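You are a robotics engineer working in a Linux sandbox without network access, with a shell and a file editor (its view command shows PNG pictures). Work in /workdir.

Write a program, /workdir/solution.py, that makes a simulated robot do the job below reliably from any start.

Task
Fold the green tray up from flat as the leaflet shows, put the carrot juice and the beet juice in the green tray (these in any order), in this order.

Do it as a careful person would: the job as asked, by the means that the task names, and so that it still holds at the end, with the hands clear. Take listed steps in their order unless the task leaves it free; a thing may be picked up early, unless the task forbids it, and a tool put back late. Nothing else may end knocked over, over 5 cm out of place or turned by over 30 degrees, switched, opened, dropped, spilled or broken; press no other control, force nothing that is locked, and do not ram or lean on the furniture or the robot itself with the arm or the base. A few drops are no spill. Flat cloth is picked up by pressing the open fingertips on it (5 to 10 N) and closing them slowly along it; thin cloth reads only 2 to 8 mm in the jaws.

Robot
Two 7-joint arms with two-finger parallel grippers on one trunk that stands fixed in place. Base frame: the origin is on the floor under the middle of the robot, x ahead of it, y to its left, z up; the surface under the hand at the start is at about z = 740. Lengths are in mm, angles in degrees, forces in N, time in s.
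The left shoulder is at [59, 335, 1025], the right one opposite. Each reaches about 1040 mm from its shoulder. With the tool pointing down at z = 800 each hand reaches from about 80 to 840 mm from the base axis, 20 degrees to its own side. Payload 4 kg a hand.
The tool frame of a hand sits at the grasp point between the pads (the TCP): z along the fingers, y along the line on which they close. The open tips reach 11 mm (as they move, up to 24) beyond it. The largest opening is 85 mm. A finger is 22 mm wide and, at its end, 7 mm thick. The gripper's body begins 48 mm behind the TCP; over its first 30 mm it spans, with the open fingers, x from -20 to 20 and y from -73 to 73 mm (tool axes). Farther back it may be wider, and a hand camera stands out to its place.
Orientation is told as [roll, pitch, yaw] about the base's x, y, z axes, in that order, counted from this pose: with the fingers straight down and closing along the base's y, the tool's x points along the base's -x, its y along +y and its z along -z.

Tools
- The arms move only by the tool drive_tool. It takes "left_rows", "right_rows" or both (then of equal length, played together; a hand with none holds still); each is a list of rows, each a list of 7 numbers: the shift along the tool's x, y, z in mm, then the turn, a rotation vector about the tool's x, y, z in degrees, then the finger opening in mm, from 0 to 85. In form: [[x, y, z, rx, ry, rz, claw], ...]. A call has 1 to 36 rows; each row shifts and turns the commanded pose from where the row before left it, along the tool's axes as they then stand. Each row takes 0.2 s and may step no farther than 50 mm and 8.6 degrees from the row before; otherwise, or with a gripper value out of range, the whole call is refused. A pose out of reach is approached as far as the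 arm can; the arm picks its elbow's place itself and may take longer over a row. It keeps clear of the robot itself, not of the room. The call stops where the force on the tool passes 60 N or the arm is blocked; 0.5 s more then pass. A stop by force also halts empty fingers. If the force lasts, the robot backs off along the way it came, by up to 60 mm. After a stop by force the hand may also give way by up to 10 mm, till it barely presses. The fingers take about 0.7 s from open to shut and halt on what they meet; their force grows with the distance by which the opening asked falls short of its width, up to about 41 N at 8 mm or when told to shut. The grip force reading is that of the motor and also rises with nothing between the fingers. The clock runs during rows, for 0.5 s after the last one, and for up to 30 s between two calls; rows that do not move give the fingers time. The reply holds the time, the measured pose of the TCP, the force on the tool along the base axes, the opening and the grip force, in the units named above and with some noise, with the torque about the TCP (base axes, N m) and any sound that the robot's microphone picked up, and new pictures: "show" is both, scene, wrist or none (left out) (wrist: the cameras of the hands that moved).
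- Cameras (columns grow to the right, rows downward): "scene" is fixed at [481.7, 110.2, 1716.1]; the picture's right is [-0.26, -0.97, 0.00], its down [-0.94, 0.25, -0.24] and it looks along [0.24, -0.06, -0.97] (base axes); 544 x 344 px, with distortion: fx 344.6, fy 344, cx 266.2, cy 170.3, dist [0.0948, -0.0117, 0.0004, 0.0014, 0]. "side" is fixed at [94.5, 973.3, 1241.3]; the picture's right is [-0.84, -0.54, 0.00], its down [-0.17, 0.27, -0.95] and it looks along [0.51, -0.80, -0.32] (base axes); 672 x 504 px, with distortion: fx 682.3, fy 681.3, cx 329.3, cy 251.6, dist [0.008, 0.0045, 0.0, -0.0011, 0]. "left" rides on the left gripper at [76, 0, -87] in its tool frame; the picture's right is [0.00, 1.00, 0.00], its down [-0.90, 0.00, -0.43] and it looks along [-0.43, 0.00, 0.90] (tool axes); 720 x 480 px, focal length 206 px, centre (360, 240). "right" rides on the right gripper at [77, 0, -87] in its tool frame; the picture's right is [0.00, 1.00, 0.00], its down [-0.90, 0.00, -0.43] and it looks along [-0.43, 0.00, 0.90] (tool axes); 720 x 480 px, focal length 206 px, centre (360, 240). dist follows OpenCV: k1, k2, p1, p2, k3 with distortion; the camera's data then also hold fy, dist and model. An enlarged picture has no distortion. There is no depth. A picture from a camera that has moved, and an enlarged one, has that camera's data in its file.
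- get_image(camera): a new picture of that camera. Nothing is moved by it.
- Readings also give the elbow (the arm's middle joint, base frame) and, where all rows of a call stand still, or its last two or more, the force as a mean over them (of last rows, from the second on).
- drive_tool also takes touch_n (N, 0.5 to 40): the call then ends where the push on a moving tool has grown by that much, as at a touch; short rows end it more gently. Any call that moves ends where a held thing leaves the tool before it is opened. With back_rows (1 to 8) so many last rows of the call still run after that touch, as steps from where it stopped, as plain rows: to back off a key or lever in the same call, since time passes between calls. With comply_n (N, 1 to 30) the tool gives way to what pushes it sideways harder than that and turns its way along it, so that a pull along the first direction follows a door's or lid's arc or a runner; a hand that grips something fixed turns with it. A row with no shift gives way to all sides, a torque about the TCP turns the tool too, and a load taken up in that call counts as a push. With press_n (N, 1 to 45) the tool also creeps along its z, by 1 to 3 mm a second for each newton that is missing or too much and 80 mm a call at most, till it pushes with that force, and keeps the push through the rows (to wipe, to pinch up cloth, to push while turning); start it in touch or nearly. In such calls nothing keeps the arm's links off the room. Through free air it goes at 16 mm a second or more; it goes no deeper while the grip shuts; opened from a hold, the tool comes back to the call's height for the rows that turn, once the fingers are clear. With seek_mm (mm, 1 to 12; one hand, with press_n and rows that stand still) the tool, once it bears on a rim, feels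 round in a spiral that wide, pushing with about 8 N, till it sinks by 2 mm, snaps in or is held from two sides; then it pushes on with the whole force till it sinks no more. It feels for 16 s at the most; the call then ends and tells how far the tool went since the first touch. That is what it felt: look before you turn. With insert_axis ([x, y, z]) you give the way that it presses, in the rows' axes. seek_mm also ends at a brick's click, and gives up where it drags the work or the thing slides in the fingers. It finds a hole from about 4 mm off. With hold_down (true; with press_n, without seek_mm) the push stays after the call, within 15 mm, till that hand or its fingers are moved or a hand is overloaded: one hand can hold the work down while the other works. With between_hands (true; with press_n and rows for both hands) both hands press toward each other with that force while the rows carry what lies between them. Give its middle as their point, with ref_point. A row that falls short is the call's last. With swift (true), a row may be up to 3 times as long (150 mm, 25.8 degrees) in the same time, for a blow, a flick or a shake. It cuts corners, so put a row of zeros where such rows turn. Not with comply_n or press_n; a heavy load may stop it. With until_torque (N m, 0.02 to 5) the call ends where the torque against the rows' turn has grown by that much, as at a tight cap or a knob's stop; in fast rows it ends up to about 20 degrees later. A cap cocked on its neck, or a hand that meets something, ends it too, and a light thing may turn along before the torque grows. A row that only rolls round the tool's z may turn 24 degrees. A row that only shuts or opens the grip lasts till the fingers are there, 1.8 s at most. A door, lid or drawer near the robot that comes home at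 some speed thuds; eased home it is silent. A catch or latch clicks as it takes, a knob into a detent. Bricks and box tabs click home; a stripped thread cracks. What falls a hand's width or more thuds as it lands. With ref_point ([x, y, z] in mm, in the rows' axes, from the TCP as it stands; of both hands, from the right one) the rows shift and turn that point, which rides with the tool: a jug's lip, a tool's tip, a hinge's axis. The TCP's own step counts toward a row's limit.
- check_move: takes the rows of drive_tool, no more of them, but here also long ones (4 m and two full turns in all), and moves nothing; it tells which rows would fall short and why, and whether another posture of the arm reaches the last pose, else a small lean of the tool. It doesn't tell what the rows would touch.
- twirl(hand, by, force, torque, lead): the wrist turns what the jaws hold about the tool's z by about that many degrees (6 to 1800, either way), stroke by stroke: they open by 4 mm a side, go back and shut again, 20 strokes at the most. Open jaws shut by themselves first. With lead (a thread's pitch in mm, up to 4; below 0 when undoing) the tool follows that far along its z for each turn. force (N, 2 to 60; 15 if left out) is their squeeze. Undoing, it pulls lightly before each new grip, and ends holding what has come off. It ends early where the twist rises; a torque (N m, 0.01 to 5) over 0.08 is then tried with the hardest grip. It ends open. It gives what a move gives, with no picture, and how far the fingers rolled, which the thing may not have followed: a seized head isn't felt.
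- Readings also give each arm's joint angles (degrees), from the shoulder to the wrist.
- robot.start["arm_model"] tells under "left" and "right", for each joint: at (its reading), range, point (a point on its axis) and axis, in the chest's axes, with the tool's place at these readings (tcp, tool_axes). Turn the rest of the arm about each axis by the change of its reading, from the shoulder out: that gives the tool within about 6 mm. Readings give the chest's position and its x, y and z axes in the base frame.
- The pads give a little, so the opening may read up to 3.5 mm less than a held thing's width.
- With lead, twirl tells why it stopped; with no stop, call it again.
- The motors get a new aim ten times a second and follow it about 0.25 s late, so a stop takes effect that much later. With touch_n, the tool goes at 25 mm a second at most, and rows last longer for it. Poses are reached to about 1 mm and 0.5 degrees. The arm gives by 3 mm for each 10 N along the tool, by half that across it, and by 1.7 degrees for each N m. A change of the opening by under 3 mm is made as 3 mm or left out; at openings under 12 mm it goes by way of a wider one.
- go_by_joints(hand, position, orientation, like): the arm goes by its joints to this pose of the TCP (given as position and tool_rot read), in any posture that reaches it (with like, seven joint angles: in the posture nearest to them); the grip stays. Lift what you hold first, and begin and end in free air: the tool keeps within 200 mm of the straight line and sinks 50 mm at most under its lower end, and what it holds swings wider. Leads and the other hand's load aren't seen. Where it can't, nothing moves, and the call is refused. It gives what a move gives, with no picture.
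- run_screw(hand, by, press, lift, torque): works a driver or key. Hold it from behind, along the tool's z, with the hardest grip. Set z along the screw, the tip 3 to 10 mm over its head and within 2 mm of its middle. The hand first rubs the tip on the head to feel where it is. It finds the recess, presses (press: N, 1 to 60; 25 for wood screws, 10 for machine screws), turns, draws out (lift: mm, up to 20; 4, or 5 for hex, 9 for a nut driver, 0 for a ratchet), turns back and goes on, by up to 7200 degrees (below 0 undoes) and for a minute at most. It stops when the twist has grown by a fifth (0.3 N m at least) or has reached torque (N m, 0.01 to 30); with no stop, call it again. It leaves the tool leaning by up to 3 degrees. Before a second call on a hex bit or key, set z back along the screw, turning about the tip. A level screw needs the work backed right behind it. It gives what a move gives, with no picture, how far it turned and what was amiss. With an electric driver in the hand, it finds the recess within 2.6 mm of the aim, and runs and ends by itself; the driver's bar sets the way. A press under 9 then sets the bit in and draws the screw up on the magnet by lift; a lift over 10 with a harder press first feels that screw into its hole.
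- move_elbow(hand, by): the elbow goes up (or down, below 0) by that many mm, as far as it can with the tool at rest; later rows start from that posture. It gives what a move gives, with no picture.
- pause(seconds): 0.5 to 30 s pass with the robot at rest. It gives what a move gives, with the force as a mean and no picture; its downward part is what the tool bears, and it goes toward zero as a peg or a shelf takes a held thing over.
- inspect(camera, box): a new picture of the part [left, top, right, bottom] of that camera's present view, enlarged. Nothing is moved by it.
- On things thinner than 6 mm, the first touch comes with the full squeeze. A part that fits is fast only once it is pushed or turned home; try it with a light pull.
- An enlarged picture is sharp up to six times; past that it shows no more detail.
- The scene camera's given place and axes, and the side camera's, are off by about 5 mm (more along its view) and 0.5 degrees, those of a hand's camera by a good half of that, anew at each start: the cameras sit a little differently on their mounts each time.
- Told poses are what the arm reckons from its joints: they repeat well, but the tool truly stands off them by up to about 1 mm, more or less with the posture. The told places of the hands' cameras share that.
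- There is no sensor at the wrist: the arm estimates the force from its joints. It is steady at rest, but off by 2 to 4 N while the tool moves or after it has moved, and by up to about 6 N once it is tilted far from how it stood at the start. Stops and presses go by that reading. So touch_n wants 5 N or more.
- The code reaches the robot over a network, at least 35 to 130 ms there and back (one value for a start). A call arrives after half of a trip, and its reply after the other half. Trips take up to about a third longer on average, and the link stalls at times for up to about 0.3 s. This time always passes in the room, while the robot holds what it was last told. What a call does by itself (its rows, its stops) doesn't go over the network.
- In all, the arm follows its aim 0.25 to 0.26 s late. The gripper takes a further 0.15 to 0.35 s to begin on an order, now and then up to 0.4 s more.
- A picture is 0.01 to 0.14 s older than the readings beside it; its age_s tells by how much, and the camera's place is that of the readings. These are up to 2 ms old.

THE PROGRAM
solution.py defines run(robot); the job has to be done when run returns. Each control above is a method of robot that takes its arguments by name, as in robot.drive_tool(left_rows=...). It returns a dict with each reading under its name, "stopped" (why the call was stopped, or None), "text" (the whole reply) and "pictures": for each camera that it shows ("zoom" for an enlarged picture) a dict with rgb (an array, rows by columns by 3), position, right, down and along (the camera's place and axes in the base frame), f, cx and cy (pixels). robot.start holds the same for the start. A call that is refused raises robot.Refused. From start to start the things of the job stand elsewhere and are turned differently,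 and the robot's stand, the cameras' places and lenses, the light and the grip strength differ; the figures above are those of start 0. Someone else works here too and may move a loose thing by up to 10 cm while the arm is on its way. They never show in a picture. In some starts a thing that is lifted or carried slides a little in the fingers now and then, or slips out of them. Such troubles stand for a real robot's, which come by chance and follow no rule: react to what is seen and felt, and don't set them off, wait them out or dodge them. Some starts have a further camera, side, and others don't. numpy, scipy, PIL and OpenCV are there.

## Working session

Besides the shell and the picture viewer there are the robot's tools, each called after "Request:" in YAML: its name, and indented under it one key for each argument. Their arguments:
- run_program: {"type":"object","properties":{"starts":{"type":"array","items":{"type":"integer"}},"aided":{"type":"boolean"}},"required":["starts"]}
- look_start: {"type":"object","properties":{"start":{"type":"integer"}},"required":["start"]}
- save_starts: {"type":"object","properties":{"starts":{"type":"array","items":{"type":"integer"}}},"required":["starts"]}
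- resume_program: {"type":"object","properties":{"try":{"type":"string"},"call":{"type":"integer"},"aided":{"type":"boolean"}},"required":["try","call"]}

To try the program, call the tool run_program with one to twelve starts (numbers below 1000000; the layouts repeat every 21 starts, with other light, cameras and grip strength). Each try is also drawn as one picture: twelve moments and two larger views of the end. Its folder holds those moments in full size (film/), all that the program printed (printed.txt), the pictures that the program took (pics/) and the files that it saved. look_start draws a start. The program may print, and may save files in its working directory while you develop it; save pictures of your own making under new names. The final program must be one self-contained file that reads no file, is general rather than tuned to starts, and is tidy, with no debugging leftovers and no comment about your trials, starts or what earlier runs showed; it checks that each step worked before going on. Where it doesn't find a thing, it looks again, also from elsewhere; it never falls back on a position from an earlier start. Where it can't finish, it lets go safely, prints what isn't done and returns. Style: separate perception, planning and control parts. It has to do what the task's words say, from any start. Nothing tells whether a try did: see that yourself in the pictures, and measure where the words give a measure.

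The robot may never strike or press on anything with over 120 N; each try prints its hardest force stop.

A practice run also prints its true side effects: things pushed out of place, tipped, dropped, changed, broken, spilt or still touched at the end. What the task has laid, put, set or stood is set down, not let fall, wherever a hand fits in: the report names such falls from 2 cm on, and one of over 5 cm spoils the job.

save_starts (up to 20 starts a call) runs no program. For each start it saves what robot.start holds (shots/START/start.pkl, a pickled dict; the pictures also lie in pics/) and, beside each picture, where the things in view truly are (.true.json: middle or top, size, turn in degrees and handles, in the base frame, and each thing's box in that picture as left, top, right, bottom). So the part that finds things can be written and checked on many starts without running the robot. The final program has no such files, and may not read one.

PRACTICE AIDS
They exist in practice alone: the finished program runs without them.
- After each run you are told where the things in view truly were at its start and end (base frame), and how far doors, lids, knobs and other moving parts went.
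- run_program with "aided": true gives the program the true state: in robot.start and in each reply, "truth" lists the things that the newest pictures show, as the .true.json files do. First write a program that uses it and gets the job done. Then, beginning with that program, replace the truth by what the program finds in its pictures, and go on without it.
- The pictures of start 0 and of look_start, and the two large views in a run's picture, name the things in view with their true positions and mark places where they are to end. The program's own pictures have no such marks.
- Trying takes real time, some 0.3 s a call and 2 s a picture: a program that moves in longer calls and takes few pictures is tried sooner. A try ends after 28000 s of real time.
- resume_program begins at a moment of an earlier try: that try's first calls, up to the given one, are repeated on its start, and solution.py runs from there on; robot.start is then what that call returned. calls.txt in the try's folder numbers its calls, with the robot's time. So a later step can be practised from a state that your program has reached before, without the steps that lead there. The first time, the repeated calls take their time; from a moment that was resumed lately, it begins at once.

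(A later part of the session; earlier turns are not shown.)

```bash
cd /workdir && cat src/10_models.py src/23_bottle.py
```

```text
# ======================================================================== models

CARD = 1.6                      # thickness of the card
HALF_LENGTH, HALF_WIDTH = 90.5, 55.7
WALL = 51.5                     # height of a long wall
EAR_CREASE = 88.3
END_PANELS = {"outer": 51.9, "top": 4.5, "inner": 50.1}     # lengths of an end's walls and the strip between them
END_FLAP = sum(END_PANELS.values())
LOCKED_END = (89.5, 87.0, 92.0)     # the angles of their creases once the tabs are in the slots

Panel = namedtuple("Panel", "parent crease outward outline")


def blank_panels():
    """The panels of the flat blank, parents first, keyed by kind and side."""
    def shape(su, sv, corners):
        return np.array([[su * u, sv * v, 0.0] for u, v in corners])

    def both_halves(corners):
        return corners + [(u, -v) for u, v in reversed(corners)]

    floor = both_halves([(-HALF_LENGTH, HALF_WIDTH), (HALF_LENGTH, HALF_WIDTH)])
    panels = {"floor": Panel(None, None, None, shape(1, 1, floor))}
    wall = [(-EAR_CREASE, HALF_WIDTH), (-EAR_CREASE, 107.2), (EAR_CREASE, 107.2), (EAR_CREASE, HALF_WIDTH)]
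    ear = [(EAR_CREASE, 58.3), (EAR_CREASE, 106), (113, 104.5), (139.4, 90.5), (139.4, 62.3), (135.4, 58.3)]
    for sv in (-1, 1):
        panels["wall", sv] = Panel("floor", sv * HALF_WIDTH * V, sv * V, shape(1, sv, wall))
        for su in (-1, 1):
            panels["ear", su, sv] = Panel(("wall", sv), su * EAR_CREASE * U, su * U, shape(su, sv, ear))
    end = {"outer": [(HALF_LENGTH, 56.5), (142.4, 56.5)],
           "top": [(142.4, 54.5), (146.9, 54.5)],
           "inner": [(146.9, 53.3), (HALF_LENGTH + END_FLAP, 50.5)]}
    for su in (-1, 1):
        parent = "floor"
        for kind, corners in end.items():
            panels[kind, su] = Panel(parent, su * corners[0][0] * U, su * U, shape(su, 1, both_halves(corners)))
            parent = (kind, su)
    return panels


PANELS = blank_panels()
CREASES = [key for key in PANELS if key != "floor"]


def end_shape(end, outer, top, inner):
    return {("outer", end): outer, ("top", end): top, ("inner", end): inner}


def locked_shape(end):
    return end_shape(end, *LOCKED_END) | {("ear", end, side): 90.0 for side in (-1, 1)}


class Tray:
    """Where the tray lies, how far each crease is folded and which ends have been pressed home."""

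    def __init__(self, level, values):
        self.level = level
        self.values = dict.fromkeys(CREASES, 0.0) | {("seated", -1): False, ("seated", 1): False} | values

    def __getitem__(self, key):
        return self.values[key]

    def changed(self, values):
        return Tray(self.level, self.values | values)

    @property
    def place(self):
        return np.array([self["x"], self["y"], self["yaw"]])

    @property
    def origin(self):
        return np.array([self["x"], self["y"], self.level])

    @property
    def axes(self):
        return turn(Z, self["yaw"])

    def locked(self, end):
        return self["outer", end] > 80 and self["top", end] + self["inner", end] > 150

    def settled_creases(self):
        """The angles that the locked ends leave no doubt about."""
        ends = [end for end in (-1, 1) if self.locked(end)]
        walls = {("wall", side): 88.0 for side in (-1, 1)} if len(ends) == 2 else {}
        return walls | {key: angle for end in ends for key, angle in locked_shape(end).items()}

    def local(self, points):
        return (points - self.origin) @ self.axes

    def to_base(self, pose):
        return Pose(self.origin + self.axes @ pose.point, self.axes @ pose.axes, pose.opening)

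    def panel_frames(self):
        """For each panel the rotation and shift that take its flat outline to the base frame."""
        frames = {"floor": (self.axes, self.origin + CARD / 2 * Z)}
        for key in CREASES:
            panel = PANELS[key]
            axes, shift = frames[panel.parent]
            folded = axes @ turn(np.cross(panel.outward, Z), self[key])
            frames[key] = (folded, shift + (axes - folded) @ panel.crease)
        return frames

    def outlines(self):
        return [PANELS[key].outline @ axes.T + shift for key, (axes, shift) in self.panel_frames().items()]

    def rim(self, spacing=25.0):
        """Points round all panels, in the tray's frame."""
        points = np.vstack([np.vstack([o, along_outline(o, spacing)[0]]) for o in self.outlines()])
        return self.local(points)

    def distance(self, points):
        """Distance to the walls of the finished tray."""
        u, v, z = np.moveaxis(np.abs(self.local(points)), -1, 0)
        aside = np.abs(np.maximum(u - (HALF_LENGTH - 2), v - HALF_WIDTH)) - 3
        return np.hypot(aside.clip(0), (z - WALL - CARD).clip(0))

    def holds(self, bottle):
        u, v, _ = np.abs(self.local(bottle.foot))
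        return bottle.upright and u < HALF_LENGTH - 20 and v < HALF_WIDTH - 18


JUICES = ("carrot", "beet")
BOTTLE_RADIUS, BOTTLE_HEIGHT = 26.0, 132.0
BOTTLE_PARTS = {"body": ((0, 24.5), (3, 26), (84, 26)),        # rings as height and radius
                "shoulder": ((84, 26), (93, 26), (116, 16)),
                "cap": ((118, 18.5), (132, 18.5))}


class Bottle(namedtuple("Bottle", "foot axis")):
    @classmethod
    def standing(cls, level, x, y):
        return cls(np.array([x, y, level]), Z)

    @classmethod
    def lying(cls, level, x, y, direction, rise=0.0):
        """Flat on the table, or propped on something with its cap end risen by an angle."""
        rise = np.clip(rise, -50, 70)
        axis = cos(rise) * heading(direction) + sin(rise) * Z
        afloat = cls(np.array([x, y, 0]) - axis * BOTTLE_HEIGHT / 2, axis)
        return cls(afloat.foot + (level - afloat.level) * Z, axis)

    @property
    def upright(self):
        return self.axis[2] > 0.99

    @property
    def level(self):
        """The height of its lowest point."""
        return self.foot[2] + min(height * self.axis[2] - radius * np.hypot(*self.axis[:2])
                                  for rings in BOTTLE_PARTS.values() for height, radius in rings)

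    @property
    def middle(self):
        return self.foot + self.axis * BOTTLE_HEIGHT / 2

    def sides(self, angles):
        """Directions square to the axis; for a lying bottle, angle 0 is straight up."""
        return turn(self.axis, angles) @ unit(np.cross(self.axis, np.cross(U if self.upright else Z, self.axis)))

    def surfaces(self):
        """Points on each part."""
        ring = self.sides(np.arange(0, 360, 20))
        return {part: np.vstack([self.foot + height * self.axis + radius * ring for height, radius in rings])
                for part, rings in BOTTLE_PARTS.items()}

    def distance(self, points):
        along = (points - self.middle) @ self.axis
        radial = np.linalg.norm(points - self.middle - along[..., None] * self.axis, axis=-1) - BOTTLE_RADIUS
        axial = np.abs(along) - BOTTLE_HEIGHT / 2
        return np.hypot(radial.clip(0), axial.clip(0)) + np.maximum(radial, axial).clip(None, 0)


PAD_HALF_WIDTH, PAD_THICKNESS = 11.0, 7.0


def finger_reach(opening):
    """How far the fingertips stand beyond the tool's centre: the fingers swing on links."""
    link, shut = 57.15, sin(-6)
    return 24 - link * (np.sqrt(1 - shut ** 2) - np.sqrt(1 - (shut + opening / 2 / link) ** 2))


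def tips_at(point, axes, opening):
    """The pose that puts the middle between the fingertips at a point."""
    return Pose(point - finger_reach(opening) * axes[:, 2], axes, opening)


def camera_point(pose):
    return pose.point + pose.axes @ [76, 0, -87]


def hand_spheres(pose):
    """Centres and radii of spheres that cover fingers, camera and wrist."""
    tip, half = finger_reach(pose.opening), pose.opening / 2
    spheres = [(0, 0, -70, 28), (0, 0, -108, 42), (0, 0, -155, 48), (0, 0, -205, 48), (0, 0, -255, 48),
               (0, 0, -305, 52), (84, 0, -98, 27), (55, 0, -114, 13)]
    for side in (-1, 1):
        spheres += [(0, side * (half + 3), tip - 9, 11), (0, side * (half + 4), tip - 28, 12),
                    (0, side * (0.85 * half + 20), tip - 54, 17), (0, side * (46 + 0.22 * half), -60, 20),
                    (62, side * 20, -168, 31)]
    spheres = np.array(spheres, float)
    return pose.point[..., None, :] + spheres[:, :3] @ np.swapaxes(pose.axes, -1, -2), spheres[:, 3]


SHOULDER = np.array([60.0, 333.0, 1025.0])      # of the left arm; the right one is its mirror image
UPPER_ARM, FOREARM, WRIST_TO_TOOL = 421.0, 314.0, 309.5
JOINT_LIMITS = np.array([175, 126, 175, 145, 175, 117, 175.0])
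MIRROR = {"left": np.ones(3), "right": np.array([1.0, -1.0, 1.0])}


def arm_posture(hand, pose, swivel):
    """Joint angles for a pose with the elbow swung outwards by swivel, and the reach to spare."""
    mirror = MIRROR[hand]
    y, z = pose.axes[..., 1] * mirror * mirror[1], pose.axes[..., 2] * mirror
    wrist = pose.point * mirror - WRIST_TO_TOOL * z - SHOULDER
    distance = np.linalg.norm(wrist, axis=-1, keepdims=True)
    line, length = wrist / distance, np.minimum(distance, UPPER_ARM + FOREARM - 0.5)
    ahead = (UPPER_ARM ** 2 - FOREARM ** 2 + length ** 2) / (2 * length)
    up = unit(Z - line * line[..., 2:])
    aside = np.sqrt(np.maximum(UPPER_ARM ** 2 - ahead ** 2, 0))
    elbow = ahead * line + aside * (cos(swivel) * up + sin(swivel) * np.cross(up, line))
    upper, fore = unit(elbow), unit(length * line - elbow)
    axis2, axis4, axis6 = unit(np.cross(Z, upper)), unit(np.cross(upper, fore)), unit(np.cross(fore, z))
    joints = [-azimuth(upper), angle_between(upper, Z), angle_about(axis2, axis4, upper), angle_between(upper, fore),
              angle_about(axis4, axis6, fore), angle_between(fore, z), angle_about(axis6, -y, z)]
    return np.stack(joints, -1), UPPER_ARM + FOREARM - distance[..., 0]


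def other_hand(hand):
    return HANDS[hand == "left"]


def parking_pose(hand, opening=0.0):
    """Where an idle hand waits, out of the other's way and of the scene camera's view."""
    return Pose([410, 330, 1020] * MIRROR[hand], tool_axes(heading(-135) * MIRROR[hand]), opening)


def distance_to_parked(hand, points):
    """Distance to a column round a parked hand and its wrist."""
    x, y, z = np.moveaxis(points - parking_pose(hand).point, -1, 0)
    return np.sqrt(x ** 2 + y ** 2 + (z - 85).clip(None, 0) ** 2) - 120


def measured_pose(reading, hand):
    return Pose(np.array(reading[hand + "_position"], float), axes_from_reading(reading[hand + "_tool_rot"]),
                float(np.clip(reading[hand + "_opening"], 0, 85)))


def robot_spheres(reading):
    """Spheres that cover both arms as they stand in a reading."""
    centres, radii = [], []
    for hand in HANDS:
        pose = measured_pose(reading, hand)
        elbow, wrist = np.array(reading[hand + "_elbow"]), pose.point - WRIST_TO_TOOL * pose.axes[:, 2]
        arm = np.vstack([np.linspace(wrist, elbow, 8), np.linspace(elbow, SHOULDER * MIRROR[hand], 9)])
        spheres, sizes = hand_spheres(pose)
        centres += [spheres, arm]
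        radii += [sizes, np.full(len(arm), 68.0)]
    return np.vstack(centres), np.concatenate(radii)


# ======================================================================== perception: the bottles

def ramp(values, start, end):
    return np.clip((values - start) / (end - start), 0, 1)


def draw_bottle(view, bottle):
    """The part of a picture round a bottle, and in it the bottle's parts numbered from 1."""
    parts = [(label, *view.project(points)) for label, points in enumerate(bottle.surfaces().values(), 1)]
    size = np.array(view.shape[::-1])
    pixels = np.vstack([pixels for _, pixels, _ in parts])
    low = np.clip(pixels.min(0) - 8, 0, size - 1).astype(int)
    high = np.clip(pixels.max(0) + 8, low + 1, size).astype(int)
    drawing = np.zeros((high - low)[::-1], np.uint8)
    seen_from_foot = (view.position - bottle.middle) @ bottle.axis < 0
    for label, pixels, depth in parts[::-1] if seen_from_foot else parts:
        if depth.min() > 20:
            cv2.fillConvexPoly(drawing, cv2.convexHull(fixed_point(pixels - low)), label, shift=SUBPIXEL)
    return np.s_[low[1]:high[1], low[0]:high[0]], drawing


class BottleView:
    """How well each pixel of a view suits the parts of one juice bottle."""

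    def __init__(self, view, juice):
        self.view = view
        redness, yellowness = view.red - view.green, view.green - view.blue
        hue = ramp(yellowness, 0.45, 0.65) if juice == "carrot" else ramp(yellowness, 0.2, 0.0)
        self.juice = self.shoulder = ramp(redness, 0.3, 0.48) * hue
        if juice == "beet":         # seen at a slant, the dark shoulder mirrors the table and looks dull
            dull = ramp(redness, 0.1, 0.2) * ramp(redness - yellowness, -0.1, 0.04) * ramp(redness, 0.7, 0.5)
            self.shoulder = np.maximum(self.juice, 0.7 * dull)
        self.white = ramp(view.red - view.blue, 0.34, 0.22) * ramp(abs(redness), 0.2, 0.1) * ramp(view.green, 4.3, 4.7)
        self.known = ~view.covered | view.woody | (self.juice > 0.5)
        # The body carries a label and mirrors the table, so only juice counts there.
        self.suits = [self.known * suit for suit in
                      (self.juice, 2 * self.shoulder - 1, 1.2 * self.white - 0.7 - 1.3 * self.juice)]

    def overlap(self, bottle):
        part, drawing = draw_bottle(self.view, bottle)
        return sum(suit[part][drawing == label].sum() for label, suit in enumerate(self.suits, 1))

    def likeness(self, bottle):
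        """Up to 1: juice in the shoulder, a white cap and neither round them; None if out of sight."""
        part, drawing = draw_bottle(self.view, bottle)
        shoulder, cap = ((drawing == label) & self.known[part] for label in (2, 3))
        around = (cv2.dilate(drawing, disc(6)) > 0) & (cv2.dilate(drawing, disc(2)) == 0)
        if min(shoulder.sum(), cap.sum()) < 25 or (shoulder | cap).sum() < 0.6 * (drawing >= 2).sum():
            return None
        shaded = not bottle.upright and self.view.camera.name in HANDS      # the cap lies in the hand's shadow
        inside = min(1.3 * self.shoulder[part][shoulder].mean(), 0.7 + shaded / 2 + self.suits[2][part][cap].mean(), 1)
        return inside - 2.5 * self.shoulder[part][around].mean() - 0.5 * self.white[part][around].mean()


def likeness(sights, bottle):
    values = [value for value in (sight.likeness(bottle) for sight in sights) if value is not None]
    return sum(values) / (len(values) + 0.2)


def fit_bottle(sights, bottle, step=6.0):
    """Moves a standing or lying bottle till it fits the pictures best."""
    build, start = partial(Bottle.standing, bottle.level), bottle.middle[:2]
    if not bottle.upright:
        build = partial(Bottle.lying, bottle.level)
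        start = (*start, azimuth(bottle.axis), 90 - angle_between(bottle.axis, Z))
    best, _ = pattern_search(lambda v: sum(s.overlap(build(*v)) for s in sights), start, [step] * len(start), 4)
    return build(*best)


def juice_patches(sights, table, heights):
    """Middles of the patches of the juice's colour, taken to be at these heights over the table."""
    middles = []
    for height, sight in product(heights, sights):
        chart = Chart(table.level + height, 4.0)
        near = (table.inside(chart.points) > -20) & (np.linalg.norm(chart.points[..., :2], axis=-1) < 1080)
        patches = cv2.dilate(((chart.lay(sight.view, sight.shoulder) > 0.5) & near).astype(np.uint8), disc(2))
        _, _, sizes, centres = cv2.connectedComponentsWithStats(patches)
        for size, (column, row) in zip(sizes[1:, cv2.CC_STAT_AREA] * chart.cell ** 2, centres[1:]):
            middle = chart.points[int(row), int(column), :2]
            if 700 < size < 16000 and all(np.linalg.norm(middle - other) > 20 for other in middles):
                middles.append(middle)
    return middles


def search_bottle(sights, table, upright):
    """The likeliest standing or lying bottle on the table, or None."""
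    found = []
    for middle in juice_patches(sights, table, (92, 60) if upright else (35,)):
        if upright:
            guesses = [Bottle.standing(table.level, *(middle + shift)) for shift in grid([-14, 0, 14], [-14, 0, 14])]
        else:
            guesses = [Bottle.lying(table.level, *(middle + shift * heading(direction)[:2]), direction, rise)
                       for direction, shift, rise in grid(np.arange(0, 360, 20), [-25, 5, 45], [0, 30])]
        guess = max(guesses, key=lambda bottle: sum(sight.overlap(bottle) for sight in sights))
        if likeness(sights, guess) > -0.1:
            found.append(fit_bottle(sights, guess))
    best = max(found, key=partial(likeness, sights), default=None)
    return best if best and likeness(sights, best) > 0.35 else None
```

```bash
cd /workdir && cat src/30_steps.py src/24_eyes.py; cat dev/build.sh; ls dev
```

```text
# ======================================================================== planning: the folding steps
# All poses here are in the tray's frame; side +1 is its right end or its far wall.

# pace: mm a row; limit: the upward force that ends the step; until: the opening for which it is repeated
Stroke = namedtuple("Stroke", "poses pace limit until", defaults=[np.inf, np.inf])
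Grip = namedtuple("Grip", "hand pose depth")        # a hand that presses the floor down
Stance = namedtuple("Stance", "hand axes holder")


def hand_at(side):
    return HANDS[side > 0]


def end_holder(side):
    """The other hand presses the floor with parted fingers, leaning away from the end at this side."""
    return Grip(hand_at(-side), tips_at(-35 * side * U, tool_axes(side * U, -side * U, 25), 30), 7)


class Flap:
    """Poses of the fingers that push a flap which is hinged on the floor."""

    def __init__(self, crease, outward, length, axes):
        self.crease, self.outward, self.length, self.axes = crease, outward, length, axes

    def at(self, out, height):
        """The pads' leading edge this far outside the crease and this high."""
        return tips_at(self.crease + (out + PAD_HALF_WIDTH) * self.outward + height * Z, self.axes, 20)

    def arc(self, width, height, angles):
        return [self.at(width * cos(a), height * sin(a)) for a in angles]

    def prise(self, push, attempt):
        """Presses against the flap's edge and lifts it by friction, twice, to get under it."""
        outside = self.length + 6 + 1.5 * min(attempt, 2)
        strokes = [Stroke([self.at(outside, 70), self.at(outside, 8)], 30, 15)]
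        for depth in (push - 1, push):
            strokes += [Stroke([self.at(outside, 6)] + [self.at(outside, -1.5)] * 2
                               + [self.at(self.length - depth, -1.5)], 3),
                        Stroke([self.at(self.length - depth, 4.5)], 2)]
        return strokes


def choices(key, *angles):
    return [{key: angle} for angle in range(*angles)]


class Step:
    """A fold: the shape that it should leave (result), others that it may leave (outcomes), and its strokes."""

    needs = ()          # steps that have to hold good whenever this one is tried
    tries = 6
    sound = ""          # what has to be heard if it works

    def passable(self, tray):
        """Whether the job can go on once all tries are spent."""
        return self.done(tray)


class RaiseWall(Step):
    """Folds a long wall well past upright, so that it springs back to upright."""

    def __init__(self, side):
        self.side, self.key = side, ("wall", side)
        self.name = f"raise the {'far' if side > 0 else 'near'} wall"
        ears = [("ear", end, side) for end in (-1, 1)]      # pressing the wall flat bends them outwards
        self.result = {self.key: 87.0} | dict.fromkeys(ears, -37.0)
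        self.outcomes = [choices(self.key, 0, 130, 6)] + [choices(ear, -60, 1, 10) for ear in ears]

    def done(self, tray):
        return tray[self.key] > 81

    def stances(self):
        across = 34 if self.side < 0 else -26       # clear of this wall's ears, and of the near wall once it stands
        for end in (1, -1):
            hold = tips_at(np.array([-28 * end, across, 0]), tool_axes(-V, -end * U, 35), 0)
            for camera in (-V, V):
                yield Stance(hand_at(end), tool_axes(camera), Grip(hand_at(-end), hold, 13))

    def strokes(self, stance, tray, attempt):
        along = 24 * U if stance.hand == "right" else -24 * U
        flap, push = Flap(along + self.side * HALF_WIDTH * V, self.side * V, WALL, stance.axes), 4 + min(attempt, 2)
        upright = [flap.at((WALL - push) * cos(a), 51 * sin(a) - (a - 35) / 4) for a in range(35, 91, 5)]
        over = [flap.at(41 * cos(a), 41 * sin(a) + 1 - cos(a)) for a in range(100, 171, 10)]
        return flap.prise(push, attempt) + [
            Stroke(flap.arc(WALL - push, 51, np.arange(8, 30, 3.3)), 3.2),
            Stroke(upright + over, 8),
            Stroke([flap.at(-42, -2)], 4),
            Stroke(over[:2:-1], 12),
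            Stroke(over[2::-1] + [flap.at(8, 40)], 3),
            Stroke([flap.at(20, 45), flap.at(25, 90)], 15)]


class TurnEar(Step):
    """Sweeps an ear inwards, well past square, with the shut fingers."""

    def __init__(self, end, side):
        self.end, self.side, self.key = end, side, ("ear", end, side)
        self.name = f"turn in the {'far' if side > 0 else 'near'} {hand_at(end)} ear"
        self.result = {self.key: 86.0}
        self.outcomes = [choices(self.key, -70, 91, 8), choices(("wall", side), 60, 95, 4)]

    def done(self, tray):
        return tray[self.key] > 60

    def stances(self):
        for camera in (-V, V):
            yield Stance(hand_at(self.end), tool_axes(camera), end_holder(self.end))

    def strokes(self, stance, tray, attempt):
        hinge = np.array([self.end * EAR_CREASE, self.side * (HALF_WIDTH + 1), 0])

        def behind(angle, height=12.0, gap=1.0):
            ear, face = (self.end * cos(a) * U - self.side * sin(a) * V for a in (angle, angle + 90))
            pad = np.abs(face @ stance.axes[:, :2]) @ [PAD_HALF_WIDTH, PAD_THICKNESS]
            return tips_at(hinge + 33 * ear - (pad + gap) * face + height * Z, stance.axes, 0)

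        start = -55 - 8 * min(attempt, 2)
        flat = [behind(150 + 5 * i, 12 + 2.5 * i) for i in range(5)]    # higher up, the wall can give way
        return [Stroke([behind(start, 80, 9), behind(start, gap=9)], 20, 12),
                Stroke([behind(a) for a in np.linspace(start, 138, 17)] + flat + flat[-1:], 10),
                Stroke(flat[::-2] + [behind(a) for a in np.linspace(138, 60, 8)] + [behind(55, 90)], 15)]


class SquareWall(Step):
    """Pushes a wall back upright; turning the ears drags it outwards, which lifts their tops."""

    tries = 2

    def __init__(self, end, side):
        self.end, self.side, self.key = end, side, ("wall", side)
        self.name = f"square the {'far' if side > 0 else 'near'} wall"
        self.result = {self.key: 87.0}
        self.outcomes = [choices(self.key, 60, 95, 4)]

    def done(self, tray):
        return tray[self.key] > 85

    def passable(self, tray):
        return True

    def stances(self):
        for camera in (-V, V):
            yield Stance(hand_at(self.end), tool_axes(camera), end_holder(self.end))

    def strokes(self, stance, tray, attempt):
        flap = Flap(self.end * 55 * U + self.side * HALF_WIDTH * V, self.side * V, WALL, stance.axes)
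        return [Stroke([flap.at(26, 90), flap.at(26, 40)], 25, 12),
                Stroke([flap.at(-3 - min(attempt, 2), 40)] * 2, 4),
                Stroke([flap.at(8, 40)], 2),
                Stroke([flap.at(20, 90)], 25)]


class EndStep(Step):
    """What the steps at an end have in common."""

    def __init__(self, end, verb, shape):
        self.end = end
        self.name = f"{verb} the {hand_at(end)} end"
        self.result = end_shape(end, *shape)
        bends = ((0, 0), (10, 10), (28, 2), (50, 5), (35, 40), (35, 70), (80, 10), (83, 96))
        self.outcomes = [[end_shape(end, outer, *bend) for outer in range(0, 91, 10) for bend in bends]]

    def angles(self, tray):
        return np.array([tray[kind, self.end] for kind in END_PANELS])

    def edge(self, tray):
        """How far out from its crease and how high the flap's free edge stands."""
        slopes, lengths = np.cumsum(self.angles(tray)), list(END_PANELS.values())
        return cos(slopes) @ lengths, sin(slopes) @ lengths

    def curled(self, tray):
        return self.angles(tray).sum() > 115


class RaiseEnd(EndStep):
    """Bends an end flap up, so that it stays raised."""

    def __init__(self, end):
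        super().__init__(end, "raise", (32.0, 20.0, 3.0))

    def done(self, tray):
        return self.edge(tray)[1] > 56 or self.curled(tray)

    def stances(self):
        for camera in (-U, U):
            yield Stance(hand_at(self.end), tool_axes(self.end * camera), end_holder(self.end))

    def strokes(self, stance, tray, attempt):
        flap, push = Flap(self.end * HALF_LENGTH * U, self.end * U, END_FLAP, stance.axes), 3.3 + min(attempt, 2)
        out, height = self.edge(tray)
        if height < 20:
            strokes = flap.prise(push, attempt) + [
                Stroke(flap.arc(END_FLAP - push, 106, np.arange(3.8, 20.1, 1.6)), 3.2),
                Stroke(flap.arc(END_FLAP - push, 104, range(22, 51, 2)), 4)]
        else:
            chord, slope = np.hypot(out, height), np.degrees(np.arctan2(height, out))
            strokes = [Stroke([flap.at(out + 10, 100), flap.at(out + 10, height - 12)], 30, 15),
                       Stroke([flap.at(chord * cos(a) - push, chord * sin(a) - 10)
                               for a in np.linspace(slope, 56, 12)], 4)]
        return strokes + [Stroke([flap.at(50, 86), flap.at(30, 86), flap.at(10, 82), flap.at(-3, 82)], 7),
                          Stroke([flap.at(50, 60), flap.at(95, 55), flap.at(100, 120)], 20)]


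class PinchStep(EndStep):
    """A step in which the fingers stand astride an end."""

    def stances(self):
        for camera in (-V, V):
            yield Stance(hand_at(self.end), tool_axes(camera), end_holder(self.end))

    def astride(self, stance, inner, height, opening=36):
        """The inner finger's pad this far from the tray's middle."""
        return tips_at(self.end * (inner + opening / 2) * U + height * Z, stance.axes, opening)


class RollEnd(PinchStep):
    """One finger rolls the raised flap over the ears; both then pinch it till its tabs catch."""

    def __init__(self, end):
        super().__init__(end, "lock", LOCKED_END)
        self.result["seated", end] = False
        self.needs = [SquareWall(end, -1), SquareWall(end, 1), RaiseEnd(end)]

    def done(self, tray):
        return tray.locked(self.end)

    def strokes(self, stance, tray, attempt):
        at = partial(self.astride, stance)
        if self.curled(tray):       # push the outer wall up and drag over its top
            upright = [at(100 + 52 * cos(a), 52 * sin(a) - 9) for a in range(30, 91, 10)]
            strokes = [Stroke([at(162, 120), at(162, 17)], 30, 12), Stroke(upright, 6),
                       Stroke([at(99, 50), at(95, 53), at(90, 53.5), at(80, 52), at(70, 50, 44)], 3, 22)]
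        else:                       # push the whole flap upright, then bend it over
            upright = [at(180, 48), at(170, 60), at(158, 71), at(130, 80), at(97, 84, 50)]
            strokes = [Stroke([at(196, 120), at(196, 42)], 30, 12), Stroke(upright, 17),
                       Stroke([at(95 - 34 * sin(a), 55 + 34 * cos(a), 50) for a in range(15, 91, 15)], 10, 15)]
        down = [(60, 45, 48), (57, 38, 38), (57, 32, 36), (63, 25, 30), (69, 19, 24)]
        pinch = [at(75, 11, 18)] * 3 + [at(87, height, 0) for height in (11, 11, 12, 13, 14, 15, 16, 16, 16, 14)]
        return strokes + [*[Stroke([at(*place)] * 2, 5, 18) for place in down],
                          Stroke(pinch, 6, until=10),
                          Stroke([at(77, 15, 21)] * 4 + [at(77, 90, 21)], 25)]


class SeatEnd(PinchStep):
    """Pinches a locked end once more, so that its tabs drop into their slots, and presses them home."""

    tries, sound = 3, "click"

    def __init__(self, end):
        super().__init__(end, "seat", LOCKED_END)
        self.result["seated", end] = True
        self.needs = [RollEnd(end)]

    def done(self, tray):
        return tray.locked(self.end) and tray["seated", self.end]

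    def passable(self, tray):
        return tray.locked(self.end)

    def strokes(self, stance, tray, attempt):
        at = partial(self.astride, stance)
        return [Stroke([at(76, 80, 24), at(76, 45, 24)], 18, 12),
                Stroke([at(76, 14, 24)], 16, 12),
                Stroke([at(88, height, 0) for height in (14, 14, 14, 14, 14, 12, 10)], 6, until=10),
                Stroke([at(77, 12, 21)] * 5 + [at(77, 70, 21)] + [at(88, 64, 0)] * 4, 25),
                Stroke([at(88, 49, 0)] * 2 + [at(88, 58, 0)], 3)]


def folding_steps():
    """The leaflet's order: long walls, ears, then the ends."""
    steps = [RaiseWall(side) for side in (-1, 1)] + [TurnEar(end, side) for end in (1, -1) for side in (-1, 1)]
    for end in (-1, 1):
        roll = RollEnd(end)
        steps += [*roll.needs, roll, SeatEnd(end)]
    return steps

# ======================================================================== perception: keeping track

STATED_LEVEL = 740.0        # the table's rough height; it is felt for before the work begins


class Eyes:
    """Takes the pictures and keeps what is known of table, tray and bottles."""

    def __init__(self, robot, arms):
        self.robot, self.arms = robot, arms
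        self.cameras = {name: Camera(name) for name in ("scene", *HANDS)}
        self.tray = Tray(STATED_LEVEL, {"x": 0.0, "y": 0.0, "yaw": -90.0})
        self.table = None
        self.bottles = {}
        self.scene = None

    def obstacles(self, but=None):
        return [self.table] + [bottle for juice, bottle in self.bottles.items() if juice != but]

    def view(self, name):
        view = View(self.cameras[name], self.robot.get_image(camera=name)["pictures"][name], self.arms.reading)
        if name == "scene":
            self.scene = view
        return view

    def close_up(self):
        """The scene camera's picture, enlarged round the tray and the bottles."""
        blank = Tray(self.tray.level, dict(zip(PLACE, self.tray.place)))
        points = blank.outlines() + [points for b in self.bottles.values() for points in b.surfaces().values()]
        pixels, size = self.scene.pixels(np.vstack(points)), np.array(self.scene.shape[::-1])
        extent = size * min(((np.ptp(pixels, axis=0) + 30) / size).max(), 1)
        low = np.clip((pixels.min(0) + pixels.max(0) - extent) / 2, 0, size - extent)
        reply = self.robot.inspect(camera="scene", box=[int(value) for value in (*low, *(low + extent))])
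        return View(self.cameras["scene"], reply["pictures"]["zoom"], self.arms.reading)

    def find_blank(self, views):
        """Searches for the flat blank in views of different cameras, whose mounts are not yet known."""
        tray = search_tray(views, self.tray.changed({"yaw": -90.0}))
        for view in views:
            balance_colours(view, tray)
        for _ in range(2):
            tray = fit_edges(views, tray, dict.fromkeys(PLACE, 10.0), [view.camera for view in views])
        found = agreement(views, tray) > 0.6
        self.forget_mounts()
        if found:
            self.tray = tray
        return found

    def forget_mounts(self):
        for camera in self.cameras.values():
            camera.mount = np.zeros(6)

    def calibrate(self, views, least_agreement):
        """Learns the cameras' mounting errors from views of the blank; False if they disagree."""
        hand_views = [view for view in views if view.camera.name in HANDS]
        tray = fit_silhouette(hand_views, self.tray, dict.fromkeys(PLACE, 4.0))
        for _ in range(2):
            tray = fit_edges(hand_views, tray, dict.fromkeys(PLACE, 20.0), [self.cameras[hand] for hand in HANDS])
        for view in views:
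            if view not in hand_views:
                apparent = fit_silhouette([view], tray, dict.fromkeys(PLACE, 4.0))
                view.camera.mount[:3] += view.told_axes.T @ (tray.origin - apparent.origin)
            balance_colours(view, tray)
        tray = fit_edges(views, tray, dict.fromkeys(PLACE, 20.0), list(self.cameras.values()))
        if min(agreement([view], tray) for view in views) < least_agreement:
            self.forget_mounts()
            return False
        self.tray = tray
        return True

    def map_table(self, views):
        self.table = Table(self.view("scene"), [view for view in views if view.camera.name in HANDS], self.tray)
        self.track_bottles([self.scene])

    def track_bottles(self, views, but=None):
        """Refits each bottle, searching where it is not as it was; returns those that were seen."""
        seen = []
        for juice in (juice for juice in JUICES if juice != but):
            sights, known = [BottleView(view, juice) for view in views], self.bottles.get(juice)
            if known and all(sight.likeness(known) is None for sight in sights):
                continue
            found = [fit_bottle(sights, known, 3.0)] if known else []
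            if not found or likeness(sights, found[0]) < 0.5:
                found += [search_bottle(sights, self.table, upright) for upright in (True, False)]
            best = max(filter(None, found), key=lambda b: likeness(sights, b) + 0.15 * b.upright, default=None)
            if best and likeness(sights, best) > 0.3:
                if not known:
                    self.table.leave_out([best])
                self.bottles[juice] = best
                seen.append(juice)
        return seen

    def track_tray(self, views, outcomes=()):
        """Refits the tray, searching if it is not where it was; False if it was not recognised."""
        for view in views:
            for bottle in self.bottles.values():
                part, drawing = draw_bottle(view, bottle)
                view.hidden[part] |= cv2.dilate(drawing, disc(4)) > 0
            view.classify()
        tray = refit_tray(views, self.tray, outcomes)
        if agreement(views, tray) < 0.8:
            tray = max(tray, refit_tray(views, search_tray(views, self.tray), outcomes), key=partial(agreement, views))
        found = agreement(views, tray) > 0.5
        if found:
            self.tray = tray
        return found
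#!/bin/bash
# build.sh [final] : concatenates src (and the development wrapper) into solution.py
cd /workdir
python3 - "$@" <<'P'
import glob,sys
s='\n'.join(open(f).read() for f in sorted(glob.glob('src/*.py')))
if sys.argv[1:2]!=['final']: s+=open('dev/dbg.py').read()+'\n'+'\n'.join(sys.argv[1:])+'\n'
open('solution.py','w').write(s); compile(s,'solution.py','exec')
P
build.sh
col.py
dbg.py
e1.py
e10.py
e11.py
e12.py
e2.py
e3.py
e4.py
e5.py
e6.py
e7.py
e8.py
e9.py
e_drop.py
e_fine.py
e_loop.py
e_over.py
e_press.py
e_slid.py
e_top.py
ends.py
f1.py
f2.py
f3.py
fake.py
final_047.py
final_063.py
final_077.py
heard.py
kin.py
lay.py
ld.py
lg.sh
lib0.py
mk.sh
mont.py
oa.py
ob.py
oc.py
ol.py
old
ov.py
peek.py
probe.py
probe2.py
rect.py
rs.py
s1.py
s2.py
s3.py
sub.py
t57.py
t_b.py
t_bot.py
t_plan.py
t_scene.py
t_track.py
tm.py
tw.py
```

```bash
cd /workdir && for f in dev/probe.py dev/probe2.py dev/heard.py dev/dbg.py dev/rs.py dev/e_slid.py dev/e_drop.py; do echo "=== $f"; cat $f; done; sed -n 225,345p runs/083_start80021/calls.txt | awk '{printf "%s %s %s; ", $1,$2,substr($4,1,5)}'
```

```text
=== dev/probe.py
def run(robot):
    s=robot.start
    print('\n'.join(l[:200] for l in s['text'].split('\n') if not l.startswith(('left','chest','truth')))[:1500])
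    r=robot.get_image(camera='scene')
    for t in r.get('truth') or []:
        if t['name'] in('green tray','beet juice','carrot juice'): print(t['name'],t['centre'],t['yaw'],t.get('tilt'))
    robot.get_image(camera='right')
=== dev/probe2.py

np.set_printoptions(precision=1, suppress=True, linewidth=200)
def run(robot):
    a=Arms(robot); h='right'
    def show(tag):
        r=robot.get_image(camera='scene'); p=a.pose(h); o=''
        for t in r.get('truth') or []:
            if t['name']=='beet juice': o+=f" grip at {66+p.point[2]-t['centre'][2]:.1f} tilt {t['tilt']} c {t['centre']}"
            if t['name']=='green tray': o+=f" tray {t['centre'][:2]} {t['yaw']}"
        print(tag,a.reading['clock'],p.point,'op',p.opening,'g',a.reading[h+'_grasp_force'],'F',a.reading[h+'_force'],o)
    a.aim[h]=a.aim[h].opened(85)
    a.set_opening(h,OPEN); show('shut')
    s=a.aim[h]; up=s.shifted(78*Z)
    end=up._replace(point=np.array([437.3,-156.9,up.point[2]]))
    try:
        a.follow(h,[s.shifted(20*Z),up],15,laden=True); show('up')
        for i in range(1,NS+1):
            a.follow(h,[up.towards(end,i/NS)],25,6,laden=True); show('go')
    except Setback as e: print(e); show('stop')
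    a.reading=robot.pause(seconds=1); show('rest')
=== dev/heard.py

_work=Job.work
def work(s,step,stance,attempt):
    try: _work(s,step,stance,attempt)
    finally:
        if 'end' in step.name: print('  ',step.name,attempt,'|',s.arms.heard[:120])
Job.work=work
Job.fill=lambda s:None
=== dev/dbg.py


# ======================================================================== development wrapper (not part of the final file)
import pickle, time, traceback
np.set_printoptions(precision=1, suppress=True, linewidth=200)
class Spy:
    def __init__(s, robot):
        s._r=robot; s.start=robot.start; s.Refused=robot.Refused; s.n=0; s.truth={}; s.last=robot.start; s.pics=[]; s.note(robot.start)
    flip=None
    def note(s,r):
        for t in r.get('truth') or []:
            if t['name']=='green tray' and s.flip is None: s.flip=t['yaw']%360<180
        for t in r.get('truth') or []:
            n=t['name']
            if s.flip: n=' '.join({'left':'right','right':'left','front':'back','back':'front'}.get(w,w) for w in n.split())
            s.truth[n]=t
    def __getattr__(s, name):
        f=getattr(s._r,name)
        def g(**k):
            try: r=f(**k)
            except s.Refused as e: LOG('REFUSED',name,str(e)[:200]); raise
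            s.n+=1; s.last=r if 'clock' in r else s.last
            s.note(r)
            for l in r['text'].split('\n'):
                if 'out of reach' in l or any(w in l.lower() for w in('click','sound','thud','crack','heard','microphone')): LOG('  TEXT',l[:170])
            if r['stopped'] and 'as much as was asked' not in r['stopped']: LOG('  STOP',r['stopped'][:90])
            return r
        return g
SPY=None
LOGF=None
def LOG(*a): _print(f'[{SPY.n}|{SPY.last.get("clock",0):.0f}]',*a,file=LOGF,flush=True)
import builtins; _print=builtins.print
def print(*a,**k): LOG('PRINT',*a); _print(*a,**k)
NAMES={('wall',-1):'front wall',('wall',1):'back wall'}
for su,e in((-1,'left'),(1,'right')):
    NAMES.update({('ear',su,-1):e+' front ear',('ear',su,1):e+' back ear',('outer',su):e+' outer wall',('top',su):e+' wall top',('inner',su):e+' inner wall'})
short=lambda n:''.join(w[0] for w in n.split()).upper()
SHOWN={}
def state(eyes):
    T=SPY.truth; t=eyes.tray; out=f'{t.place}'
    g=T.get('green tray')
    if g: out+=f' err{t.place-[*g["centre"][:2],(g["yaw"]+180)%180-180]}'
    for k,n in NAMES.items():
        tr=T.get('green tray '+n,{}).get('now'); cur=(t[k],tr or 0)
        if max(abs(a-b) for a,b in zip(cur,SHOWN.get(k,(0,0))))>3.5:
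            SHOWN[k]=cur; out+=f' {short(n)}={t[k]:.0f}'+(f'/{tr:.0f}' if tr is not None else '')
    return out
def wrap(cls,name,before=None,after=None):
    f=getattr(cls,name)
    def g(self,*a,**k):
        if before: before(self,*a,**k)
        r=f(self,*a,**k)
        if after: after(self,r,*a,**k)
        return r
    setattr(cls,name,g)
DATA=[]
def keep(kind,eyes,views,**k):
    if SAVE:
        pickle.dump(dict(kind=kind,level=eyes.tray.level,tray=eyes.tray.values,bottles={j:tuple(b) for j,b in eyes.bottles.items()},truth=dict(SPY.truth),
            views=[(v.camera.name,v.camera.mount,v.camera.cast,{**v.picture,'rgb':cv2.imencode('.png',v.picture['rgb'])[1]},v.reading) for v in views],**k),open(f'look_{SPY.n:03d}_{kind}.pkl','wb'))
SAVE=True
wrap(View,'__init__',after=lambda s,r,c,p,reading:setattr(s,'reading',{k:v for k,v in reading.items() if k.startswith(HANDS)}))
wrap(Eyes,'calibrate',before=lambda s,v,l:keep('cal',s,v),after=lambda s,r,v,l:LOG('calibrate',r,f'level {s.tray.level:.1f}',[round(agreement([x],s.tray),2) for x in v],state(s)))
wrap(Eyes,'track_tray',before=lambda s,v,o=():keep('tray',s,v,outcomes=o),after=lambda s,r,v,o=():(o or not r or agreement(v,s.tray)<.85 or VERBOSE) and LOG(' tray',f'{agreement(v,s.tray):.2f}',state(s)))
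VERBOSE=False
wrap(Eyes,'map_table',after=lambda s,r,v:(pickle.dump((s.table.things,s.table.edges),open('table.pkl','wb')),LOG('edges',[(round(float(azimuth(n))),round(float(o))) for n,o in s.table.edges])))
SEENB={}
def bots(s,r,v,but=None):
    for j in JUICES:
        b=s.bottles.get(j); t=SPY.truth.get(j+' juice')
        if b is None: LOG(' bottle',j,'unknown'); continue
        e=b.middle[:2]-t['centre'][:2] if t else np.zeros(2)
        if j not in SEENB or np.linalg.norm(SEENB[j]-b.middle)>8 or np.linalg.norm(e)>8:
            SEENB[j]=b.middle; LOG(' bottle',j,j in r,b.middle,'' if b.upright else 'LYING',f'like {likeness([BottleView(x,j) for x in v],b):.2f}',*([e,t['tilt']] if t else []))
wrap(Eyes,'track_bottles',before=lambda s,v,but=None:JOB.steps or keep('bottle',s,v),after=bots)
wrap(Job,'slide',before=lambda s,p,g:LOG('slide',s.eyes.tray.place,'->',p,g.hand),after=lambda s,r,p,g:LOG(' slid',state(s.eyes)))
FORCES=[]; NOW=''
def wb(s,step,st,a):
    global NOW; NOW=step.name; FORCES.clear(); LOG(step.name,st.hand[0],st.axes[:2,0].round().astype(int),f'try {a}' if a else '',f'm{choose_stance(step,s.site())[1]:.0f}')
wrap(Job,'work',before=wb,after=lambda s,r,step,st,a:FORCE and LOG('  F',' '.join(FORCES)))
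FORCE=False
wrap(Arms,'follow',after=lambda s,r,h,p,pace=45,*a,**k:pace<20 and FORCES.append(f'{np.hypot(*s.reading[h+"_force"][:2]):.0f},{s.reading[h+"_force"][2]:.0f}'))
wrap(Job,'pick_up',before=lambda s,j,g:LOG('pick',j,g),after=lambda s,r,j,g:LOG(' grip',s.arms.pose(g.hand).opening,s.arms.reading[g.hand+'_grasp_force']))
wrap(Job,'move_bottle',after=lambda s,r,j,g:LOG(' placed',s.eyes.tray.local(s.eyes.bottles[j].foot)))
def inhand(s,r,j,g):
    v=s.eyes.view(g.hand); keep('held',s.eyes,[v,s.eyes.close_up()],juice=j,grasp=tuple(g)); t=SPY.truth.get(j+' juice'); p=s.arms.pose(g.hand)
    if t: LOG(' held',np.array(t['centre'])-(p.point-(GRIP_HEIGHT-66)*Z),t['tilt'],p.opening)
wrap(Job,'bring_over_tray',after=inhand)
wrap(Arms,'feel',after=lambda s,r,h,p,f:JOB.steps or LOG(' feel',r,f'{s.pose(h).point[2]-p.point[2]-8:.1f}',s.reading[h+'_force']))
def jinit(s,r,robot):
    global JOB; JOB=s
wrap(Job,'__init__',after=jinit)
RESUME=None; EDIT=None
_survey=Job.survey
def survey(s):
    if not RESUME: return _survey(s)
    d=pickle.load(open('/workdir/runs/'+RESUME[0],'rb')); e=s.eyes
    import glob
    for f in sorted(glob.glob('/workdir/runs/'+RESUME[0].split('/')[0]+'/look_*_tray.pkl'))[:7]+['/workdir/runs/'+RESUME[0]]:
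        for name,mount,cast,pic,reading in pickle.load(open(f,'rb'))['views']: e.cameras[name].mount=mount; e.cameras[name].cast=cast
    e.tray=Tray(d['level'],d['tray']); s.arms.level=d['level']; e.bottles={j:Bottle(*b) for j,b in d['bottles'].items()}
    v=e.view('scene'); e.table=Table(v,[],e.tray); e.table.things&=e.table.chart.lay(v,v.covered)==0; e.table.leave_out(e.bottles.values())
    tf='/workdir/runs/'+RESUME[0].split('/')[0]+'/table.pkl'
    import os
    if os.path.exists(tf): e.table.things,e.table.edges=pickle.load(open(tf,'rb')); e.table.leave_out([])
    pickle.dump((e.table.things,e.table.edges),open('table.pkl','wb'))
    s.steps=s.steps[RESUME[1]:]; s.settled=True
    if s.steps:
        for h in HANDS:
            if s.arms.upward_force(h)>10:
                g=next(s.steps[0].stances()).holder
                if g.hand==h and s.arms.pose(h).gap(e.tray.to_base(g.pose))[1]<5: s.holder=g; s.arms.aim[h]=s.arms.pressing[h]=s.arms.aim[h].shifted(-s.arms.upward_force(h)/3*Z).opened(g.pose.opening)
    s.look([h for h in HANDS if s.arms.pose(h).point[0]>430],d.get('outcomes',()))
    if EDIT: EDIT(s)
Job.survey=survey
TRACE=()
def trace(s,r,h,p,pace=45,*a,**k):
    if pace<30 and JOB.steps and any(w in NOW for w in TRACE):
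        t=SPY.truth; t0=dict(SHOWN2); out=''
        for k_,n in NAMES.items():
            v=t.get('green tray '+n,{}).get('now')
            if v is not None and abs(v-SHOWN2.get(n,0))>1: SHOWN2[n]=v; out+=f' {short(n)}={v:.0f}'
        q=s.pose(h); LOG('   ',JOB.eyes.tray.local(q.point+q.axes[:,2]*finger_reach(q.opening)).round().astype(int),f'op{q.opening:.0f} g{s.reading[h+"_grasp_force"]:.0f} F',(JOB.eyes.tray.axes.T@s.reading[h+'_force']).round().astype(int),*([s.reading[other_hand(h)+'_force']] if BOTH else []),out)
SHOWN2={}; BOTH=False
def peek(s,r,h,p,pace=45,*a,**k):
    if pace<30 and JOB.steps and any(w in NOW for w in TRACE): SPY.get_image(camera=h)
wrap(Arms,'follow',after=peek); wrap(Arms,'follow',after=trace)
FINE=0; STOP_AFTER=None
_follow=Arms.follow
def fine(s,h,p,pace=45.,swing=8.,laden=False,**k):
    if FINE and pace<20 and JOB.steps and any(w in NOW for w in TRACE):
        st=in_steps(s.aim[h],p,pace,swing)
        for i in range(0,len(st),FINE): _follow(s,h,st[i:i+FINE],pace,swing,laden,**k)
    else: _follow(s,h,p,pace,swing,laden,**k)
Arms.follow=fine
NWORK=[0]
def wa(s,r,step,st,a):
    NWORK[0]+=1
    if STOP_AFTER and NWORK[0]>=STOP_AFTER: raise SystemExit
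wrap(Job,'work',after=wa)
_run=run
def run(robot):
    global SPY,LOGF
    SPY=Spy(robot); t=time.time(); LOGF=open('log.txt','w')
    try: _run(SPY)
    except SystemExit: pass
    except Exception: print(traceback.format_exc())
    if 'truth' in robot.start:
        SPY.get_image(camera='scene'); SHOWN.clear()
    LOG('end',state(JOB.eyes),f'real {time.time()-t:.0f}s cpu {time.process_time():.0f}s')
=== dev/rs.py
import sys,re
# rs.py run look -> the call to resume at
run,n=sys.argv[1],int(sys.argv[2])
L=[l.split() for l in open(f'/workdir/runs/{run}/calls.txt') if l[0].isdigit()]
first=int(L[0][0]); 
import glob
log=open(f'/workdir/runs/{run}/log.txt').read().strip().split('\n')[-1]
total=int(re.match(r'\[(\d+)',log)[1]); off=int(L[-1][0])-total
k=n+off
d={int(l[0]):l[-1] for l in L}
while d[k] in('inspect','get_image'): k-=1
print('resume at',k)
=== dev/e_slid.py
SAVE=True
def EDIT(s):
    a=s.arms; pu=s.pick_up; sd=s.set_down; n=[0]; m=[0]
    def pick(j,g):
        pu(j,g); n[0]+=1
        if n[0] in SLID:
            a.set_opening(g.hand,64); a.follow(g.hand,[a.aim[g.hand].shifted(SLID[n[0]]*Z)],15); a.set_opening(g.hand,GRIP_OPENING); LOG('regripped',a.pose(g.hand).opening)
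    def drop(hand,pose):
        m[0]+=1
        if m[0] not in TOPPLE: return sd(hand,pose)
        t=s.eyes.tray; (u,v),ang=TOPPLE[m[0]]; su=np.sign(t.local(pose.point)[0])
        d=t.axes@(heading(ang)*[su,1,0]); foot=t.origin+t.axes@[su*u,v,CARD]
        p=pose._replace(point=foot+GRIP_HEIGHT*Z)
        a.follow(hand,[p.at_least(a.aim[hand].point[2]),p.shifted(3*Z)],20)
        rim=foot+24*d; R=turn(np.cross(Z,d),28)
        a.follow(hand,[Pose(rim+R@(p.point-rim)+2*Z,R@p.axes,p.opening)],8,4); a.set_opening(hand,85); a.follow(hand,[a.aim[hand].drawn_back(120)],20)
        a.robot.pause(seconds=3); LOG('toppled'); raise Setback('harness topple')
    s.pick_up=pick; s.set_down=drop
=== dev/e_drop.py
SAVE=False
def EDIT(s):
    sd=s.set_down; n=[0]
    def drop(hand,pose):
        n[0]+=1
        if n[0] in (1,3):
            s.arms.set_opening(hand,70); s.arms.robot.pause(seconds=2); LOG('dropped'); raise Setback('harness drop')
        sd(hand,pose)
    s.set_down=drop
225 397.0 drive; 226 398.2 drive; 227 401.5 drive; 228 403.5 drive; 229 405.2 drive; 230 406.4 drive; 231 406.4 inspe; 232 406.5 get_i; 233 406.6 get_i; 234 408.7 drive; 235 409.9 drive; 236 411.5 drive; 237 415.0 drive; 238 418.4 drive; 239 419.6 drive; 240 420.7 drive; 241 421.9 drive; 242 423.1 drive; 243 424.2 drive; 244 427.6 drive; 245 429.8 drive; 246 431.3 drive; 247 432.5 drive; 248 432.6 inspe; 249 432.7 get_i; 250 432.8 get_i; 251 443.4 go_by; 252 444.4 drive; 253 446.3 drive; 254 448.6 drive; 255 452.2 drive; 256 455.6 drive; 257 456.7 drive; 258 457.9 drive; 259 459.1 drive; 260 460.2 drive; 261 461.4 drive; 262 465.0 drive; 263 467.0 drive; 264 469.3 drive; 265 470.4 drive; 266 470.5 inspe; 267 470.6 get_i; 268 470.7 get_i; 269 472.8 drive; 270 474.8 drive; 271 477.1 drive; 272 480.6 drive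; 273 484.0 drive; 274 485.2 drive; 275 486.3 drive; 276 487.7 drive; 277 488.8 drive; 278 490.0 drive; 279 493.4 drive; 280 496.1 drive; 281 497.7 drive; 282 498.9 drive; 283 498.9 inspe; 284 499.0 get_i; 285 499.1 get_i; 286 509.7 go_by; 287 510.7 drive; 288 511.8 drive; 289 514.4 drive; 290 515.3 drive; 291 517.9 drive; 292 520.9 drive; 293 523.2 drive; 294 524.6 drive; 295 526.9 drive; 296 528.2 drive; 297 528.3 inspe; 298 528.4 get_i; 299 528.5 get_i; 300 530.0 drive; 301 531.7 drive; 302 534.2 drive; 303 535.2 drive; 304 537.5 drive; 305 540.5 drive; 306 542.9 drive; 307 544.3 drive; 308 546.6 drive; 309 548.5 drive; 310 548.6 inspe; 311 548.7 get_i; 312 548.8 get_i; 313 559.3 go_by; 314 560.3 drive; 315 561.3 drive; 316 563.0 drive; 317 564.0 drive; 318 566.6 drive; 319 569.5 drive; 320 571.9 drive; 321 573.5 drive; 322 575.2 drive; 323 576.4 drive; 324 576.4 inspe; 325 576.5 get_i; 326 576.6 get_i; 327 578.3 drive; 328 580.0 drive; 329 583.6 go_by; 330 584.5 drive; 331 591.2 go_by; 332 592.6 drive; 333 593.8 drive; 334 593.8 inspe; 335 593.9 get_i; 336 595.0 drive; 337 598.2 drive; 338 600.0 drive; 339 604.0 go_by; 340 605.5 drive; 341 605.5 inspe; 342 605.6 get_i; 343 605.7 get_i; 344 606.9 drive; 345 608.8 drive; 
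```

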